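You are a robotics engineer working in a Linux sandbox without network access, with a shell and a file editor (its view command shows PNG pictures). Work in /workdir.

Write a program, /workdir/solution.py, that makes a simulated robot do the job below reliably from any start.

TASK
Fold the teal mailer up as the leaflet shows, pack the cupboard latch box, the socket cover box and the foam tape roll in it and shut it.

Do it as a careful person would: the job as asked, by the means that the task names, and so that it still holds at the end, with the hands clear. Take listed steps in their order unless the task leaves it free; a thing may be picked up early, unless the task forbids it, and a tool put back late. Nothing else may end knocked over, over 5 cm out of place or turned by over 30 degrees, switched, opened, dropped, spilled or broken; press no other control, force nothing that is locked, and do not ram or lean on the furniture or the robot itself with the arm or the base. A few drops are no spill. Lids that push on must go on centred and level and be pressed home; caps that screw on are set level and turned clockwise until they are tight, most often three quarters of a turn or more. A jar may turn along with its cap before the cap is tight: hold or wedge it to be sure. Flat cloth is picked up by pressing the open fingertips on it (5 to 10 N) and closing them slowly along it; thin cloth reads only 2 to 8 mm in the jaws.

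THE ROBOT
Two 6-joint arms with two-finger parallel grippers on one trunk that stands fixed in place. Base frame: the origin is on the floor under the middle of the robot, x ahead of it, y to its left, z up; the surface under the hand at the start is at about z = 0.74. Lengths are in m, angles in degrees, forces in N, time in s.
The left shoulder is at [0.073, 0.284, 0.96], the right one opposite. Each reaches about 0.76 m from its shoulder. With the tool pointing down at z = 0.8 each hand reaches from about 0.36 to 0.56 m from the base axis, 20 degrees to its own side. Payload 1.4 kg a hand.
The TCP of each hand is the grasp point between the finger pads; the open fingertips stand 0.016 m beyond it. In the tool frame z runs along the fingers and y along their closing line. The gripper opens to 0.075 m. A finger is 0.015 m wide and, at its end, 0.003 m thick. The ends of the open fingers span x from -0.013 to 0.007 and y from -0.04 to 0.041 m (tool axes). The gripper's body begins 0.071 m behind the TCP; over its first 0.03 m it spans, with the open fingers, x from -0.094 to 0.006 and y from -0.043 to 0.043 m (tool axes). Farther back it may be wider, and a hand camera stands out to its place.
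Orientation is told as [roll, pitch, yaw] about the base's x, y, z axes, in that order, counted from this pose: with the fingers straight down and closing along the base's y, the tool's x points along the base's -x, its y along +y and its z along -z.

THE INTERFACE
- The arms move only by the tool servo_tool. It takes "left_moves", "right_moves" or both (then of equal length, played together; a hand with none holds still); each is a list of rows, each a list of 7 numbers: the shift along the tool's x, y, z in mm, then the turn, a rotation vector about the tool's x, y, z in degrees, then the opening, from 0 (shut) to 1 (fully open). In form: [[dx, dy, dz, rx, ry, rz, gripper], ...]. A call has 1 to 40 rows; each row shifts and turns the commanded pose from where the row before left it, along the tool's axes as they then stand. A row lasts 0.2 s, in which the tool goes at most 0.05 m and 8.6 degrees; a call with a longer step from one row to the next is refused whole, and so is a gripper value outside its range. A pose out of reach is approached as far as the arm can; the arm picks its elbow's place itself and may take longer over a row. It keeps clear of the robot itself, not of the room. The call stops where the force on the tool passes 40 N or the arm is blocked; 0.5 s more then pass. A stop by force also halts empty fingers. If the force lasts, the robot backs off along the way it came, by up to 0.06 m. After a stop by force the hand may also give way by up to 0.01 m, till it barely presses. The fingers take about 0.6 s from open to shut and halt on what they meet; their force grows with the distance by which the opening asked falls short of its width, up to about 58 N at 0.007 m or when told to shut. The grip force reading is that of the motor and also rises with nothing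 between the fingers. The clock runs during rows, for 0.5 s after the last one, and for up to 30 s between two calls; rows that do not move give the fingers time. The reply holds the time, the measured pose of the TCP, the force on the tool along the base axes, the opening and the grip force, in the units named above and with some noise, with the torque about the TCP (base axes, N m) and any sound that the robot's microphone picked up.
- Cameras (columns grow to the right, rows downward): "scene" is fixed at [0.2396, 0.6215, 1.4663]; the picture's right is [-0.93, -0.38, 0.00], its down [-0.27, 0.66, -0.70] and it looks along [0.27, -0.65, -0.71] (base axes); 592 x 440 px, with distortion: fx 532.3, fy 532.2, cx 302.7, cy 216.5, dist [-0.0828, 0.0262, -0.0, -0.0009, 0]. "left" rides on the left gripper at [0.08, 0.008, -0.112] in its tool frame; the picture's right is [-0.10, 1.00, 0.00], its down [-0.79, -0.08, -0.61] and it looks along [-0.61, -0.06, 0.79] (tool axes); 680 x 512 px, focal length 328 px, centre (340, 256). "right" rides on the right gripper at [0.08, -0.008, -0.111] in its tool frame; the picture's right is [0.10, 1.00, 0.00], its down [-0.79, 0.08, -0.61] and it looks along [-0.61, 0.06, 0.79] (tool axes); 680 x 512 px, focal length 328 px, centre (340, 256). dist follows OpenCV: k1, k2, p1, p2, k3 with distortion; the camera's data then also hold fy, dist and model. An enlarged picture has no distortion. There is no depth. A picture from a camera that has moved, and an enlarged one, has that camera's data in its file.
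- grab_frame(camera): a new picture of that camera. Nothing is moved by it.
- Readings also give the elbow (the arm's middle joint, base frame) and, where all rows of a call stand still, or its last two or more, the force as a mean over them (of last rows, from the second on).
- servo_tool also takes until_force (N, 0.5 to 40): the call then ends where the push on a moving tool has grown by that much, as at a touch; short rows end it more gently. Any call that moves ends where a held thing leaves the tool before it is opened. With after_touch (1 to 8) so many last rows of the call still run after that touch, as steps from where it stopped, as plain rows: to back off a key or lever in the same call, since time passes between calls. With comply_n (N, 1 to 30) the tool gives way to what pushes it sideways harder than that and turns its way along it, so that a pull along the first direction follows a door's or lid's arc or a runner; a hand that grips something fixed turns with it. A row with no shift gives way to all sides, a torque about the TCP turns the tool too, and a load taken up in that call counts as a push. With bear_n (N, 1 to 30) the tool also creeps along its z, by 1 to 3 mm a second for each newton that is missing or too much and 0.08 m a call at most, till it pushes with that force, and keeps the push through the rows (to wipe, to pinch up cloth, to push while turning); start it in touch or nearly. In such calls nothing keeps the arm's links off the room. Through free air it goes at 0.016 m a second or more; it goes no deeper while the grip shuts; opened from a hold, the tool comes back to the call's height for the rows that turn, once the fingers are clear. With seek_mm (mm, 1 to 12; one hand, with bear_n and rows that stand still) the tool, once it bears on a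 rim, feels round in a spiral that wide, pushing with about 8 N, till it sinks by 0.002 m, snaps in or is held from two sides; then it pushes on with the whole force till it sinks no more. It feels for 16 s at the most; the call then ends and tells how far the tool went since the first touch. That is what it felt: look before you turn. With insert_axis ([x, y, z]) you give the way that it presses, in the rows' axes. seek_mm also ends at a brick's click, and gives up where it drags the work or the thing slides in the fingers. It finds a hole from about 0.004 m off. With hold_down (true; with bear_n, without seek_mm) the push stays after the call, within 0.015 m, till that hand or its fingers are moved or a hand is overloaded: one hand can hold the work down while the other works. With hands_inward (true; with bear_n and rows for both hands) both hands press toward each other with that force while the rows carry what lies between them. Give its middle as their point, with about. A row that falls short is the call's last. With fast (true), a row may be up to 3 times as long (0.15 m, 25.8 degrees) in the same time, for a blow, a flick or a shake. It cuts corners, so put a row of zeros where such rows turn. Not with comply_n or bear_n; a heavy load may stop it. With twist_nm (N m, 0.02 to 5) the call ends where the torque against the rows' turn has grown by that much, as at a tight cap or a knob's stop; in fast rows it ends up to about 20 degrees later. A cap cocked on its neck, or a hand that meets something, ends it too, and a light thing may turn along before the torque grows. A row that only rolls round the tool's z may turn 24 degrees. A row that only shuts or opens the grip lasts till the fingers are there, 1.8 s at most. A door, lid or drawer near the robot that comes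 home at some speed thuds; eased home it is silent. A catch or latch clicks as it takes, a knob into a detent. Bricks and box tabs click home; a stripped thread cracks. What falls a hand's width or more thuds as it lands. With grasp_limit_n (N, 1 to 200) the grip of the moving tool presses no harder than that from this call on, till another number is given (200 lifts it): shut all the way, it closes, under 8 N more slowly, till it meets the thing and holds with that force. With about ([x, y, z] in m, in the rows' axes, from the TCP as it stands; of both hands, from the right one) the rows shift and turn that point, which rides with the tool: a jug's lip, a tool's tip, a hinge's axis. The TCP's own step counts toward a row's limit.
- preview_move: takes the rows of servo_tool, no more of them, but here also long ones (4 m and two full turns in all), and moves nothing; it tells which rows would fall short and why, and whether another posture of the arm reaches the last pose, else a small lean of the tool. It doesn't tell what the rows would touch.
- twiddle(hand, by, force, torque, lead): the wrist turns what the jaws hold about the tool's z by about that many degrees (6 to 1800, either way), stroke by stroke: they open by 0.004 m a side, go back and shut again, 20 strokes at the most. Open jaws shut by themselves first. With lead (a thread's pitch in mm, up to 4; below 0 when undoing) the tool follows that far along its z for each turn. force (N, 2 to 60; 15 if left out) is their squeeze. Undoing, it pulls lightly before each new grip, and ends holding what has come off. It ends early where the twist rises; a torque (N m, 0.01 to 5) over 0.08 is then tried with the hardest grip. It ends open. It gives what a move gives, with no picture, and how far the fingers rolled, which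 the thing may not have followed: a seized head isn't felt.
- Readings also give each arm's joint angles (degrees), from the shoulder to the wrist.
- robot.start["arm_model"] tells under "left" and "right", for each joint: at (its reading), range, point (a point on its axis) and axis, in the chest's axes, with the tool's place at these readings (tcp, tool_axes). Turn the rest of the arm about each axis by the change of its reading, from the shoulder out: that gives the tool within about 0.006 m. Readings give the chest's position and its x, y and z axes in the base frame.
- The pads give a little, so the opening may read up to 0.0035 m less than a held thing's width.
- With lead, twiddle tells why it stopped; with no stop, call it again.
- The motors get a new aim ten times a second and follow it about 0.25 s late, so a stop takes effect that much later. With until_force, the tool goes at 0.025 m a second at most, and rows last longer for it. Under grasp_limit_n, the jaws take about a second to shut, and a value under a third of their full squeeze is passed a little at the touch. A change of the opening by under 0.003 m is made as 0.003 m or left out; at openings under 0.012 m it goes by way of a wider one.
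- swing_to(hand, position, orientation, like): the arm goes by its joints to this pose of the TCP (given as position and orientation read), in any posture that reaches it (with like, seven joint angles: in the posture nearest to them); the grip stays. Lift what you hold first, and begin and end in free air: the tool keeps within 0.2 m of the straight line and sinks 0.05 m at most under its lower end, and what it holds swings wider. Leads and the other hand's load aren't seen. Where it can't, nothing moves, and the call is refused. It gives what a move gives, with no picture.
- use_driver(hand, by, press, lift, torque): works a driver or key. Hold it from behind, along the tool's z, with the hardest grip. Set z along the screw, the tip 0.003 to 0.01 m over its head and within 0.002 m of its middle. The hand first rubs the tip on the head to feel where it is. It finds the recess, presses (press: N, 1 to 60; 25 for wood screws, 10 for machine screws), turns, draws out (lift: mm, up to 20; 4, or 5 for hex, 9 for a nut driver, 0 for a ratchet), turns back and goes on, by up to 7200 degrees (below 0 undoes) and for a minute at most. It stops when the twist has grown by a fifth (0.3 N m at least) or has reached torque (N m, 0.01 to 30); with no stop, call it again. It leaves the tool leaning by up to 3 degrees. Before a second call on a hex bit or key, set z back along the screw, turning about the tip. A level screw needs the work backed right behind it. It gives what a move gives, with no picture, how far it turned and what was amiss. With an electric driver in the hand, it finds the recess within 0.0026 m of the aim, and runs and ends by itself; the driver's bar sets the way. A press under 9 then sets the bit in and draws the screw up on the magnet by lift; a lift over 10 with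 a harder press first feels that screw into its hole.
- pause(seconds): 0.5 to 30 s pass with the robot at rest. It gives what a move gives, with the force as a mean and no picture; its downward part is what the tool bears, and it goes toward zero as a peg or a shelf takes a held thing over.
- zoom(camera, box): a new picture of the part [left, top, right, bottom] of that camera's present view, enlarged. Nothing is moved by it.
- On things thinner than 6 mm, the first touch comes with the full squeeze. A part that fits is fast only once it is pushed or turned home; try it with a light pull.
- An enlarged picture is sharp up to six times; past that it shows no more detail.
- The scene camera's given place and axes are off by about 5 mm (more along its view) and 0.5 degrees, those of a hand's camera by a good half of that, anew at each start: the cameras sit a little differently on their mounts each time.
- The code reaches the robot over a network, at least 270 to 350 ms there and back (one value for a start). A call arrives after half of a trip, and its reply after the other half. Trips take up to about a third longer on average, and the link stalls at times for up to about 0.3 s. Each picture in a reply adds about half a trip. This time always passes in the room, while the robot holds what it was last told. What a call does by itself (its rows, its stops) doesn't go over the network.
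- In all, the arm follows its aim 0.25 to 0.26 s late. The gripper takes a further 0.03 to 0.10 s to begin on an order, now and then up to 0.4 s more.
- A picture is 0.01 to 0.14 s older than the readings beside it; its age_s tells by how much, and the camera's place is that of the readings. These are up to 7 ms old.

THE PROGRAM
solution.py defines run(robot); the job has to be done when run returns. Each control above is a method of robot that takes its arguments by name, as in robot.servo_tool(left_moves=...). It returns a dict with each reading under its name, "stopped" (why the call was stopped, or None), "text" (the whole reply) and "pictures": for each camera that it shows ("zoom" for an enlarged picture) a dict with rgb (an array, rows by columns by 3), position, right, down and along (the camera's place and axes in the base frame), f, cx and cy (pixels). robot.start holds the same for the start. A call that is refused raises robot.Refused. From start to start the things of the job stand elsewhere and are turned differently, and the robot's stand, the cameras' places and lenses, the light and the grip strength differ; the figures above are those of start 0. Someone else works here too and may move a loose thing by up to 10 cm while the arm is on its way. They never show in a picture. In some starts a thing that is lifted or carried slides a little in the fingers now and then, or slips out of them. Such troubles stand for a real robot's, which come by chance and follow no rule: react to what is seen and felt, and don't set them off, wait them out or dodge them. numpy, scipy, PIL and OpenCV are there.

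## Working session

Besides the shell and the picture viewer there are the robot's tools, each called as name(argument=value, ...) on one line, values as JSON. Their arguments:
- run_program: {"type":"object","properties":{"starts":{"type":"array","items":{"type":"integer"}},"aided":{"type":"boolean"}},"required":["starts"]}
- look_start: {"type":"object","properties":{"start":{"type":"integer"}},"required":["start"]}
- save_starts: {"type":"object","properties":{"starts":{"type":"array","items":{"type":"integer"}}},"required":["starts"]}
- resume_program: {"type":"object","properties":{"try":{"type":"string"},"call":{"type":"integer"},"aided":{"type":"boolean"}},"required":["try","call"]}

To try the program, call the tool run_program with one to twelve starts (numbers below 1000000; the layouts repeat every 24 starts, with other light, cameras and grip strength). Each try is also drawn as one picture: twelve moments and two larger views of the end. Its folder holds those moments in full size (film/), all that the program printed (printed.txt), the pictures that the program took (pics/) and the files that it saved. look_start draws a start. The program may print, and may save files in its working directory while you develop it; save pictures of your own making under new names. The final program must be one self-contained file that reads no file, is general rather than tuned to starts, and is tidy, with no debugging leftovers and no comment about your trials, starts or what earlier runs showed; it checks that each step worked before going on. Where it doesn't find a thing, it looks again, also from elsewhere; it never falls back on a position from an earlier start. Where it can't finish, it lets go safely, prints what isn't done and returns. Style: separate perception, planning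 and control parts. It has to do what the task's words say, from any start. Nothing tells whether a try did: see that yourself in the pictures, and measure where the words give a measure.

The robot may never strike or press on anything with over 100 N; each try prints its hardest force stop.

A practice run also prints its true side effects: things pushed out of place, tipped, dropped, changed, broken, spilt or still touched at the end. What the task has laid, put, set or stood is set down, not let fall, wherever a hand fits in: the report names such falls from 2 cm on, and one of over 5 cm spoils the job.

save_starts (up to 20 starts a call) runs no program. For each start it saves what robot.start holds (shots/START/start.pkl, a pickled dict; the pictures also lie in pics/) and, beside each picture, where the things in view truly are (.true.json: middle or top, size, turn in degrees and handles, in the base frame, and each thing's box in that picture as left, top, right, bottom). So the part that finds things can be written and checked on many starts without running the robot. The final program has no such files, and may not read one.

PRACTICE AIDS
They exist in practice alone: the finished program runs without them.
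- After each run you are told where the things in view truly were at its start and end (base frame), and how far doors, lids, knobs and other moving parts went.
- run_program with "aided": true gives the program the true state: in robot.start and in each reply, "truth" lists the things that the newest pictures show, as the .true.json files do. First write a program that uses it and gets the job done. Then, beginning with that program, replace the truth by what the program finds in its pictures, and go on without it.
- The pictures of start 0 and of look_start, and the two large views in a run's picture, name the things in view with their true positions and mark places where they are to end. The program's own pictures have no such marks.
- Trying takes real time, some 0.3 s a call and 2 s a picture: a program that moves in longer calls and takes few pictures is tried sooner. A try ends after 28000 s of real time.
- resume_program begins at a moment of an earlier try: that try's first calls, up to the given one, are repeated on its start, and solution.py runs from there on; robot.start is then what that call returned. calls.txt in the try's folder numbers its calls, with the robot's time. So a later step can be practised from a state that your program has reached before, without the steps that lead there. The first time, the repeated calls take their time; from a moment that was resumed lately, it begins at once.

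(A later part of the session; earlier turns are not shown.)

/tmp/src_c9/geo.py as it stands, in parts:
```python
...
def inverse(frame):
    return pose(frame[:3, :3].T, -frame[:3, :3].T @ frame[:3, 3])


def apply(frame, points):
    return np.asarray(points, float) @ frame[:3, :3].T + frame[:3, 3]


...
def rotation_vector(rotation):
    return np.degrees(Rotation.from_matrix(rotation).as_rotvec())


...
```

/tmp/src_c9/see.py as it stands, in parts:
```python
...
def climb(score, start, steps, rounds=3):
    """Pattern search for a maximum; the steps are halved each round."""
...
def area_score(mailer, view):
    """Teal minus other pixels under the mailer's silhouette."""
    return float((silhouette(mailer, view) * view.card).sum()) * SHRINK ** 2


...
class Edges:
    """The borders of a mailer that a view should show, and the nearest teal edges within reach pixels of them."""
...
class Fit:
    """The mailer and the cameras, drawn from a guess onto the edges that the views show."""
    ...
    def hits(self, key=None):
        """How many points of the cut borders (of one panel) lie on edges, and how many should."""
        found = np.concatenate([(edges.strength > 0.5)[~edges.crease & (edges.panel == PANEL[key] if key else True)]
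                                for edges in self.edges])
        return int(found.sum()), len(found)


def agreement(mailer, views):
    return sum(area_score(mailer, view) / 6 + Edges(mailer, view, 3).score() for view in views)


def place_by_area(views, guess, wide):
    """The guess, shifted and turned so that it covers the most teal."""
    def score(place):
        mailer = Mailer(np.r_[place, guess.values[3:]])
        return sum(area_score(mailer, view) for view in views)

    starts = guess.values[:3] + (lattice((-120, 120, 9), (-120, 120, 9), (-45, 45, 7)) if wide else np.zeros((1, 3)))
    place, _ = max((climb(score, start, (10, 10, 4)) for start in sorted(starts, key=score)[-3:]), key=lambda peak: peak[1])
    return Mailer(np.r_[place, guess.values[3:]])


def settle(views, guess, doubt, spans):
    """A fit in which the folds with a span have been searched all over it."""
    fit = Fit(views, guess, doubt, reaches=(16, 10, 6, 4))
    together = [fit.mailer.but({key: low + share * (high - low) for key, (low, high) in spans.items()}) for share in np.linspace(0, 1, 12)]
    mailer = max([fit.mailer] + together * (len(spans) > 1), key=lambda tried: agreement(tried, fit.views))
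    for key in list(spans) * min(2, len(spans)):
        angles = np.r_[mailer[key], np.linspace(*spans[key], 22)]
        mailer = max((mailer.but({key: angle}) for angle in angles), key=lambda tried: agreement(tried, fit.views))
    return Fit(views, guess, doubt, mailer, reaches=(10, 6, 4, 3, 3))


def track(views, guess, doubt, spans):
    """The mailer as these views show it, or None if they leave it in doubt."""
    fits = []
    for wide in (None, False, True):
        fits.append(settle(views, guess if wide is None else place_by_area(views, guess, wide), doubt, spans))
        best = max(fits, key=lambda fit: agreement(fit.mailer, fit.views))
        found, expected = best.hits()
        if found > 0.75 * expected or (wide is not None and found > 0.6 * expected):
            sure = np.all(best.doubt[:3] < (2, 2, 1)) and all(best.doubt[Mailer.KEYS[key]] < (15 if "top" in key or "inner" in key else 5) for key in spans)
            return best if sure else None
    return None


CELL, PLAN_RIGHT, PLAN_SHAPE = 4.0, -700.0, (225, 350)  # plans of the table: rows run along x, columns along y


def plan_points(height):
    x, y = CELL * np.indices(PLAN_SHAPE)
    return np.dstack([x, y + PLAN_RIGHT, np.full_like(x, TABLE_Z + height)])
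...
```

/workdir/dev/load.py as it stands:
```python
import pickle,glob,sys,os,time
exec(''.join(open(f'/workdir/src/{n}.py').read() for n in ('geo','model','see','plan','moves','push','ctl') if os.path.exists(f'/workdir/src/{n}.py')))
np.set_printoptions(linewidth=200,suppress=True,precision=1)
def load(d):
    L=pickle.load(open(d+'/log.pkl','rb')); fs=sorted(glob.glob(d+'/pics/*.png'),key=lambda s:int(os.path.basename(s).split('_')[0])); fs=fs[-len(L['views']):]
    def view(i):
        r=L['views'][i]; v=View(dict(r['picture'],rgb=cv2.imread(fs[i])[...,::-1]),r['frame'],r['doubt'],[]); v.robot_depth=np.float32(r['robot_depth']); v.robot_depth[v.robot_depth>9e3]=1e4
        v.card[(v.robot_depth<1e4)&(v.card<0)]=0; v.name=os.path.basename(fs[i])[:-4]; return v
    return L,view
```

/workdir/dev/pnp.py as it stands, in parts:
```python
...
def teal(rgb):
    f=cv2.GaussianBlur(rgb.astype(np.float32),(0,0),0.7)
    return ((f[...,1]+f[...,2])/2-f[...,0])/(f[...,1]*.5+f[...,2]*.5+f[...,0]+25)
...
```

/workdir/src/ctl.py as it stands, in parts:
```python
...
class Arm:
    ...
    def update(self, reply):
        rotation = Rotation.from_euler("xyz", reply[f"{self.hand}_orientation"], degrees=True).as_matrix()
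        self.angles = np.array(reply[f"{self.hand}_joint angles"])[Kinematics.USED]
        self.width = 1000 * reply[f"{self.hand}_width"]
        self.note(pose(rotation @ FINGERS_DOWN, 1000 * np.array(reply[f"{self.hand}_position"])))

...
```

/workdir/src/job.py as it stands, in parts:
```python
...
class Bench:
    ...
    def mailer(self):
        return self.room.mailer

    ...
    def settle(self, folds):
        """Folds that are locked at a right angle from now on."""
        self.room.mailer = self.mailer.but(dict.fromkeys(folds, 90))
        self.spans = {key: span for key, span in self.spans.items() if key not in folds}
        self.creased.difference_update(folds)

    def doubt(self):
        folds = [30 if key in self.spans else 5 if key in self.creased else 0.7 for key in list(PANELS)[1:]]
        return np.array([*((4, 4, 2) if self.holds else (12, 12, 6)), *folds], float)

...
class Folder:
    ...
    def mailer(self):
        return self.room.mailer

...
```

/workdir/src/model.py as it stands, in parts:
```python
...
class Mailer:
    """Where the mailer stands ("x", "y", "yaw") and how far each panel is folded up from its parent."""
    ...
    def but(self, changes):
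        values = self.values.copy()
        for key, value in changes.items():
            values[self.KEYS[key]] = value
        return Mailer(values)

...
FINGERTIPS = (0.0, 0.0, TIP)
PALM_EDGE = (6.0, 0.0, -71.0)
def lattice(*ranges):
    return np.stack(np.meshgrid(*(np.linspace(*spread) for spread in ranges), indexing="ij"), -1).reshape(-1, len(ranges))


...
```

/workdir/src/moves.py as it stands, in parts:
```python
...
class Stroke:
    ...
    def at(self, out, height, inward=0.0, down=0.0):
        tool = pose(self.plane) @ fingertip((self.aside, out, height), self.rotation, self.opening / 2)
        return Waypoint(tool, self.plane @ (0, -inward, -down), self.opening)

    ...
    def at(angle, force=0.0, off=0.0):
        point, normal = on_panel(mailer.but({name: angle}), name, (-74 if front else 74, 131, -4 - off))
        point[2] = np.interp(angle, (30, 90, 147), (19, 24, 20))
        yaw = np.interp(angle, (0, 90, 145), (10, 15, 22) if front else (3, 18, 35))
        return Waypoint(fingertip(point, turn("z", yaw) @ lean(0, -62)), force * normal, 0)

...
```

```bash
cd /workdir; cat > dev/p.py <<'E'
"""python3 dev/p.py RUN CKRUN hand a b : real tip and palm in the true mailer frame"""
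import sys,io; exec(open('/workdir/dev/load.py').read()); exec(open('/workdir/src/job.py').read())
class Ld(pickle.Unpickler):
    def persistent_load(s,k): return None if k=='ROBOT' else globals().get(k) or type(k,(),{})
d=f'/workdir/runs/{sys.argv[1]}'; L=pickle.load(open(d+'/log.pkl','rb')); h=sys.argv[3]
job=Ld(io.BytesIO(pickle.load(open(f'/workdir/runs/{sys.argv[2]}/ck_2.pkl','rb'))['job'])).load(); arm=job.rig[h]
for n,c in L['calls'].items():
    if int(sys.argv[4])<=n<=int(sys.argv[5]):
        lk=[l for l in L['looks'] if L['views'][l['last']-1]['n']<n]; M=Mailer(lk[-1]['estimate']); arm.update(c['reply']); T=inverse(M.place)@arm.tool; A=inverse(M.place)@c['arms'][h]['aim']
        print(n,'tip',apply(T,FINGERTIPS),'aim',apply(A,FINGERTIPS),'palm',apply(T,PALM_EDGE),'turn',rotation_vector(T[:3,:3]@A[:3,:3].T),'w',round(arm.width,1),'F',np.round(c['reply'][h+'_wrist_force']),'G',c['reply'][h+'_grip_force'])
E
grep -n "peek v11\|peek v16" runs/065_start9/log.txt | cut -c1-30; python3 - <<'E'
import pickle
for r,a,b in (('065_start9',10,16),('064_start0',12,17)):
    L=pickle.load(open(f'runs/{r}/log.pkl','rb')); print(r,[v['n'] for v in L['views'][a:b+1]])
E
python3 dev/p.py 066_start10 066_start10 left 457 466; python3 dev/p.py 066_start10 066_start10 right 527 545
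```

```text
15:785   peek v11 w=10.4 tip=[
21:801   peek v16 w=14.0 tip=[
065_start9 [474, 477, 480, 483, 486, 489, 492]
064_start0 [467, 470, 473, 476, 479, 482]
457 tip [ -1.4 118.2  76.7] aim [ -0.  122.3  73. ] palm [-28.4 178.5 133.6] turn [-1.5  0.1 -0.7] w 60.0 F [1. 2. 0.] G 0.0
459 tip [25.6 89.2 22.8] aim [26.7 91.  15.4] palm [-37.5  89.9  83. ] turn [-0.6 -0.4 -0.1] w 13.5 F [-1. -4.  8.] G 11.4
462 tip [18.4 93.9 12.1] aim [26.7 89.3 15.4] palm [-43.   92.8  74. ] turn [ 1.1  1.2 -0. ] w 10.7 F [-3.  0. 27.] G 0.8
465 tip [26.3 90.7 21. ] aim [26.7 89.3 15.4] palm [-36.8  90.2  81.2] turn [ 0.4 -0.3  0.1] w 10.7 F [-4.  1.  1.] G 0.3
527 tip [   0.7 -114.8   77.4] aim [   2. -119.   73.] palm [ -26.7 -175.9  133.3] turn [ 2.  -1.   0.7] w 60.5 F [ 4. -2. -1.] G 0.0
529 tip [ 26.8 -80.1  25.2] aim [ 28.3 -87.5  15.4] palm [-36.5 -83.2  85.1] turn [ 1.6 -0.6  0.7] w 25.5 F [-5. -2.  7.] G 20.6
532 tip [ 22.7 -86.1  16.1] aim [ 28.3 -85.7  15.4] palm [-40.4 -86.3  76.2] turn [-0.4 -0.5 -0.1] w 21.0 F [-10.  -5.  27.] G 21.1
535 tip [ 22.2 -86.9  15.4] aim [ 28.3 -87.7  15.4] palm [-40.9 -87.2  75.6] turn [-0.4 -0.4  0. ] w 20.5 F [-5. -0. 27.] G 20.8
538 tip [ 22.6 -86.7  15.1] aim [ 28.3 -85.7  15.4] palm [-40.3 -86.7  75.4] turn [-0.5 -0.3 -0.1] w 20.0 F [-11.  -4.  33.] G 22.4
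541 tip [ 22.  -87.2  14.9] aim [ 28.3 -84.2  15.4] palm [-40.8 -87.1  75.3] turn [-0.7 -0.1 -0.1] w 19.5 F [-7. -4. 33.] G 21.8
544 tip [ 28.1 -83.7  24.4] aim [ 28.3 -84.2  15.4] palm [-35.7 -84.9  83.9] turn [ 0.7 -1.  -0.2] w 16.3 F [-8. -4.  8.] G 19.4
```

```bash
cd /workdir; cat > dev/v.py <<'E'
"""python3 dev/v.py RUN:i [n] : draw look i (estimate red, truth yellow) -> dev/a.png"""
exec(open('/workdir/dev/load.py').read())
ims=[]
for spec in sys.argv[1:]:
    run,i=spec.split(':'); L,view=load('runs/'+run); r=L['looks'][int(i)]; vs=[view(k) for k in range(r['first'],r['last'])][:4]
    f=settle(vs,Mailer(r['guess']),r['doubt'],r['spans']); T=Fit(vs,Mailer(r['guess']).but(r['truth']),np.r_[2,2,1,r['doubt'][3:]*0+.3])
    print(spec,'hits',f.hits(),T.hits(),'agree',round(agreement(f.mailer,f.views)),round(agreement(T.mailer,T.views)),'doubt',f.doubt[:3],{k:(round(f.mailer[k]),round(T.mailer[k]),round(float(f.doubt[Mailer.KEYS[k]]),1)) for k in r['spans']})
    for k,v in enumerate(vs):
        im=np.uint8(255*(np.clip(v.colour,0,255)/255)**.7)[...,::-1].copy()
        for F,c in((T,(0,255,255)),(f,(0,0,255))):
            for p in F.edges[k].pixels: cv2.circle(im,tuple(np.int32(p)),2,c,-1)
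        ims.append(cv2.resize(im,(440,330),interpolation=cv2.INTER_AREA))
while len(ims)%4: ims.append(ims[0]*0)
cv2.imwrite('dev/a.png',np.vstack([np.hstack(ims[i:i+4]) for i in range(0,len(ims),4)]))
E
python3 dev/v.py 066_start22:7 066_start9:16 066_start10:38; python3 dev/t9.py 066_start10:38 066_start2:17
```

```text
066_start22:7 hits (371, 410) (384, 428) agree 16506 16514 doubt [1.5 1.4 0.2] {'front': (94, 75, 2.6)}
066_start9:16 hits (274, 321) (269, 321) agree 44444 44578 doubt [1.2 2.  0.3] {'back': (93, 87, 2.4), 'front': (77, 77, 0.7), 'lid': (3, 10, 3.5)}
066_start10:38 hits (442, 623) (439, 604) agree 38258 38737 doubt [1.  0.8 0.2] {'right outer': (37, 38, 1.0), 'right inner': (8, 12, 19.8)}
066_start10 38 st 10 OK  6 hits (753, 1000) doubt [0.8 0.6 0.1] {'RO': 0.6, 'RI': 1.7}  9.3s
runs/066_start10 1 looks, extra views 4
066_start2 17 st 6 BAD 6 hits (96, 1035) doubt [1.4 2.1 0.5] {'back': 1.6, 'front': 2.2, 'lid': 3.2} lid=-12(8) front=-24(78) back=9(60) x=-7(423) y=33(-67) 20.6s
runs/066_start2 1 looks, extra views 3
```

View /workdir/dev/a.png

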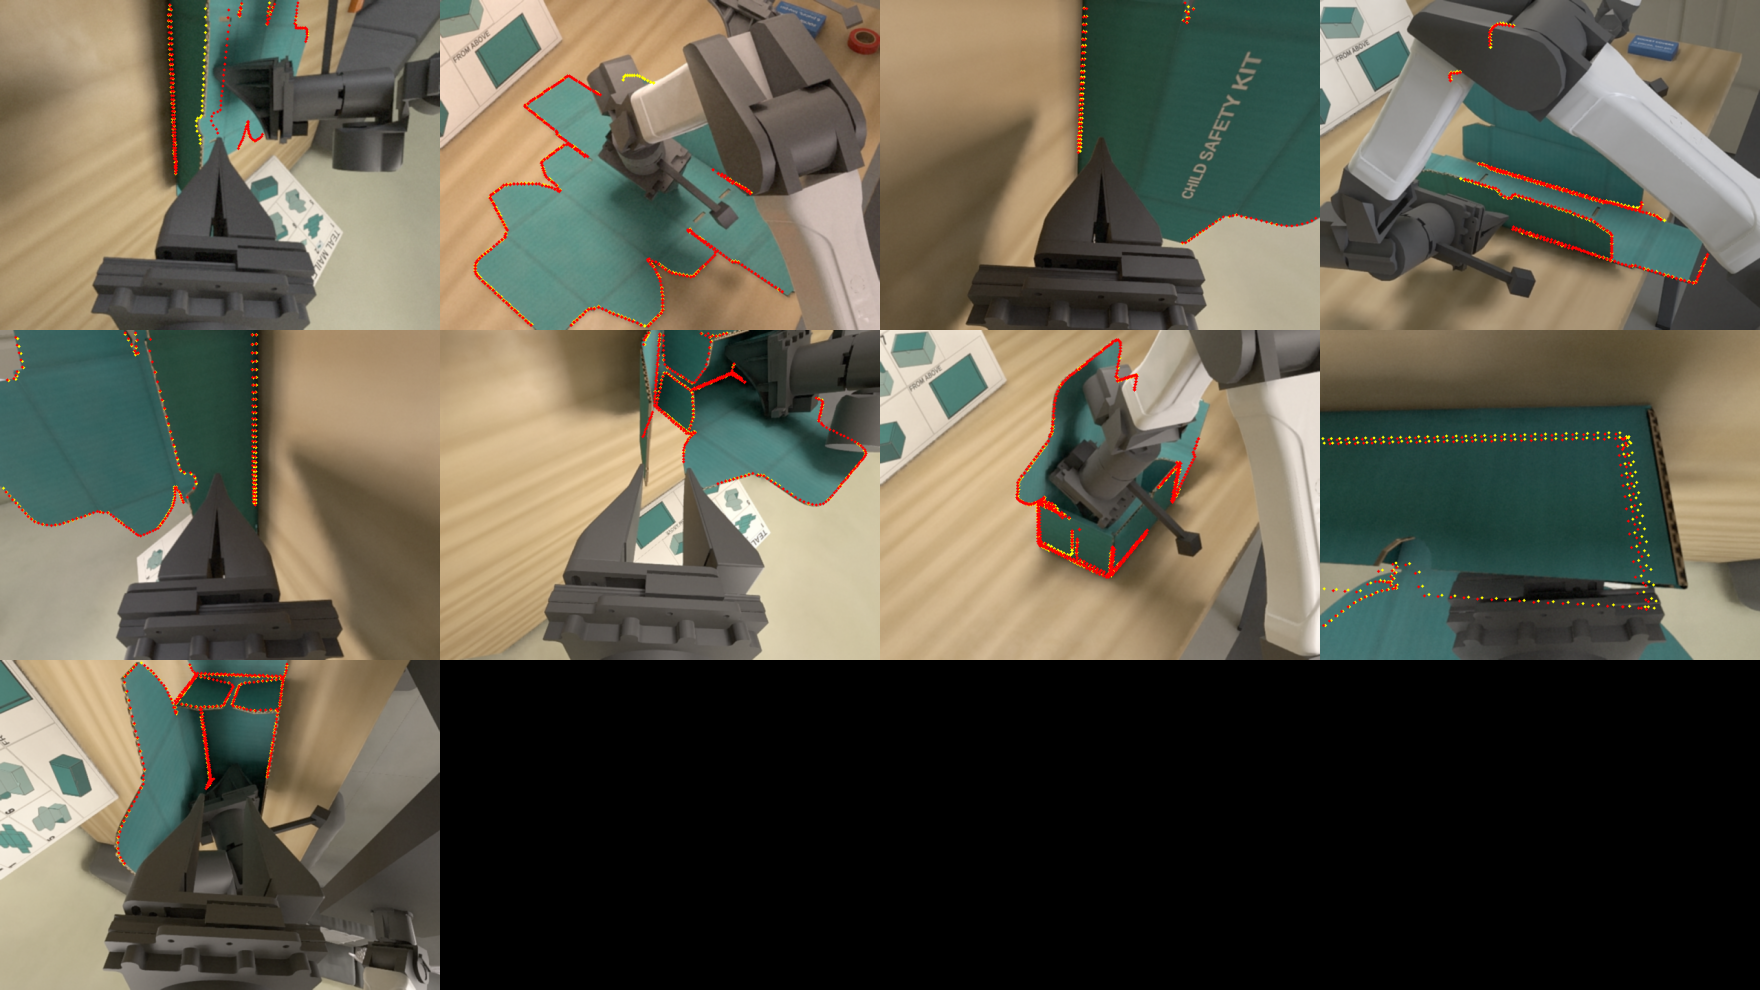

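```bash
cd /workdir; cp -r src /tmp/src_c10; python3 - <<'E'
import re
s=open('src/see.py').read()
a=s.index('def place_by_area'); b=s.index('CELL, PLAN_RIGHT')
s=s[:a]+'''def place_by_area(views, guess, wide):
    """The guess, shifted and turned so that it covers the most teal."""
    def score(place):
        mailer = Mailer(np.r_[place, guess.values[3:]])
        return sum(area_score(mailer, view) for view in views)

    starts = guess.values[:3] + (lattice((-120, 120, 9), (-120, 120, 9), (-45, 45, 7)) if wide else np.zeros((1, 3)))
    place, _ = max((climb(score, start, (10, 10, 4)) for start in sorted(starts, key=score)[-3:]), key=lambda peak: peak[1])
    return Mailer(np.r_[place, guess.values[3:]])


def settle(views, guess, doubt, spans, start=None):
    """A fit in which the folds with a span have been searched all over it; in doubt the guess is preferred."""
    def merit(mailer):
        return agreement(mailer, fit.views) - sum(min(100, 4 * abs(mailer[key] - guess[key])) for key in spans)

    fit = Fit(views, guess, doubt, start, reaches=(16, 10, 6, 4))
    together = [fit.mailer.but({key: low + share * (high - low) for key, (low, high) in spans.items()})
                for share in np.linspace(0, 1, 12)]
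    mailer = max([fit.mailer] + together * (len(spans) > 1), key=merit)
    for key in list(spans) * min(2, len(spans)):
        mailer = max((mailer.but({key: angle}) for angle in (mailer[key], guess[key], *np.linspace(*spans[key], 22))), key=merit)
    return Fit(views, guess, doubt, mailer, reaches=(10, 6, 4, 3, 3))


def first_guesses(views, guess, spans):
    """Ever bolder guesses: as expected, nearby, nearby with one fold not made, and anywhere around."""
    yield guess
    yield place_by_area(views, guess, wide=False)
    for key, (low, _) in spans.items():
        yield place_by_area(views, guess.but({key: low}), wide=False)
    yield place_by_area(views, guess, wide=True)


def track(views, guess, doubt, spans):
    """The mailer as these views show it, or None if they leave it in doubt."""
    fits = []
    for start in first_guesses(views, guess, spans):
        fits.append(settle(views, guess.at(start.place), doubt, spans, start))
        best = max(fits, key=lambda fit: agreement(fit.mailer, fit.views))
        found, expected = best.hits()
        if found > (0.6 if len(fits) > 1 else 0.75) * expected:
            folds_sure = all(best.doubt[Mailer.KEYS[key]] < (15 if key.endswith(("top", "inner")) else 5) for key in spans)
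            return best if folds_sure and np.all(best.doubt[:3] < (2, 2, 1)) else None
    return None


'''+s[b:]
open('src/see.py','w').write(s)
E
time python3 dev/t9.py 066_start2:17 066_start22:7,13 066_start9:16
```

```text
066_start2 17 st 6 BAD 6 hits (96, 1035) doubt [1.4 2.1 0.5] {'back': 1.6, 'front': 2.2, 'lid': 3.2} lid=-12(8) front=-24(78) back=9(60) x=-7(423) y=33(-67) 44.4s
runs/066_start2 1 looks, extra views 3
066_start22 7 st 4 OK  2 hits (387, 426) doubt [1.5 1.4 0.2] {'front': 0.7}  0.1s
066_start22 13 st 5 BAD 5 hits (146, 623) doubt [1.6 1.5 0.3] {'back': 2.4, 'lid': 4.4, 'flap': 4.1} lid=-25(63) back=45(23) flap=43(-8) 30.2s
runs/066_start22 2 looks, extra views 3
066_start9 16 st 6 OK  3 hits (274, 321) doubt [1.2 2.  0.3] {'back': 2.4, 'front': 0.7, 'lid': 3.5} back=6(87) lid=-7(10) RBE=8(-8) LBE=7(-8) 0.9s
runs/066_start9 1 looks, extra views 0
real	1m16.462s
user	1m24.786s
sys	0m0.116s
```

```bash
cd /workdir; python3 - <<'E'
exec(open('/workdir/dev/load.py').read())
L,view=load('runs/066_start2'); r=L['looks'][17]; vs=[view(k) for k in range(r['first'],r['last'])]
G=Mailer(r['guess']); T=G.but(r['truth']); print(G.values[:7],T.values[:7],r['spans'])
print('area truth',[round(area_score(T,v)) for v in vs]); 
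for g in (G,G.but({'back':55}),G.but({'front':55}),G.but({'back':60,'front':78})):
  for sel in (vs,vs[1:2]+vs[3:]):
    for w in (False,True):
        P=place_by_area(sel,g,w); print(g.values[3:5],len(sel),w,P.values[:3],[round(area_score(P,v)) for v in vs])
f=Fit(vs,T,r['doubt']); print(f.hits(),f.mailer.values[:7])
ims=[]
for k,v in enumerate(vs):
    im=np.uint8(255*(np.clip(v.colour,0,255)/255)**.7)[...,::-1].copy()
    for p in Edges(T,v,3).pixels: cv2.circle(im,tuple(np.int32(p)),2,(0,255,255),-1)
    ims.append(cv2.resize(im,(440,330),interpolation=cv2.INTER_AREA))
cv2.imwrite('dev/a.png',np.vstack([np.hstack(ims[i:i+3]) for i in range(0,len(ims),3)]))
E
```

```text
[408.8 -28.8  93.1  89.   89.    7.5  -1.5] [423.  -67.   91.1  78.   59.6   8.3  -0.9] {'back': (55, 110), 'front': (55, 110), 'lid': (-10, 35)}
area truth [78420, 27782, 25613, 26932, 124750, 107779]
[89. 89.] 6 False [428.8  -6.3  96.1] [58651, 18128, 25949, -1790, 78737, 81999]
[89. 89.] 6 True [428.8   3.7 111.1] [65484, 12524, 25268, 53, 87965, 72942]
[89. 89.] 4 False [428.8 -16.3  91.1] [55761, 22199, 23201, 127, 74292, 83307]
[89. 89.] 4 True [431.3 -51.3  87.1] [51962, 25558, 9024, 7404, 63363, 87806]
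[89. 55.] 6 False [423.8 -68.8  91.1] [83688, 27042, 27163, 24926, 123457, 104735]
[89. 55.] 6 True [423.8 -68.8  91.1] [83688, 27042, 27163, 24926, 123457, 104735]
[89. 55.] 4 False [421.3 -71.3  90.1] [82983, 27211, 26629, 25442, 123273, 104707]
[89. 55.] 4 True [421.3 -71.3  90.1] [82983, 27211, 26629, 25442, 123273, 104707]
[55. 89.] 6 False [426.3 -11.3  94.1] [56486, 19689, 24470, 1370, 86394, 82803]
[55. 89.] 6 True [428.8   6.2 111.1] [65573, 13946, 25036, -193, 95756, 72431]
[55. 89.] 4 False [426.3 -18.8  89.1] [53305, 22915, 22473, 2863, 81855, 83146]
[55. 89.] 4 True [426.3 -18.8  89.1] [53305, 22915, 22473, 2863, 81855, 83146]
[78. 60.] 6 False [423.8 -63.8  91.1] [79630, 27397, 26788, 26656, 126505, 106221]
[78. 60.] 6 True [423.8 -63.8  91.1] [79630, 27397, 26788, 26656, 126505, 106221]
[78. 60.] 4 False [423.8 -66.3  91.1] [79150, 27587, 26058, 27052, 125144, 107202]
[78. 60.] 4 True [423.8 -66.3  91.1] [79150, 27587, 26058, 27052, 125144, 107202]
(656, 1114) [424.1 -66.6  90.7  76.5  58.7   8.4  -0.2]
```

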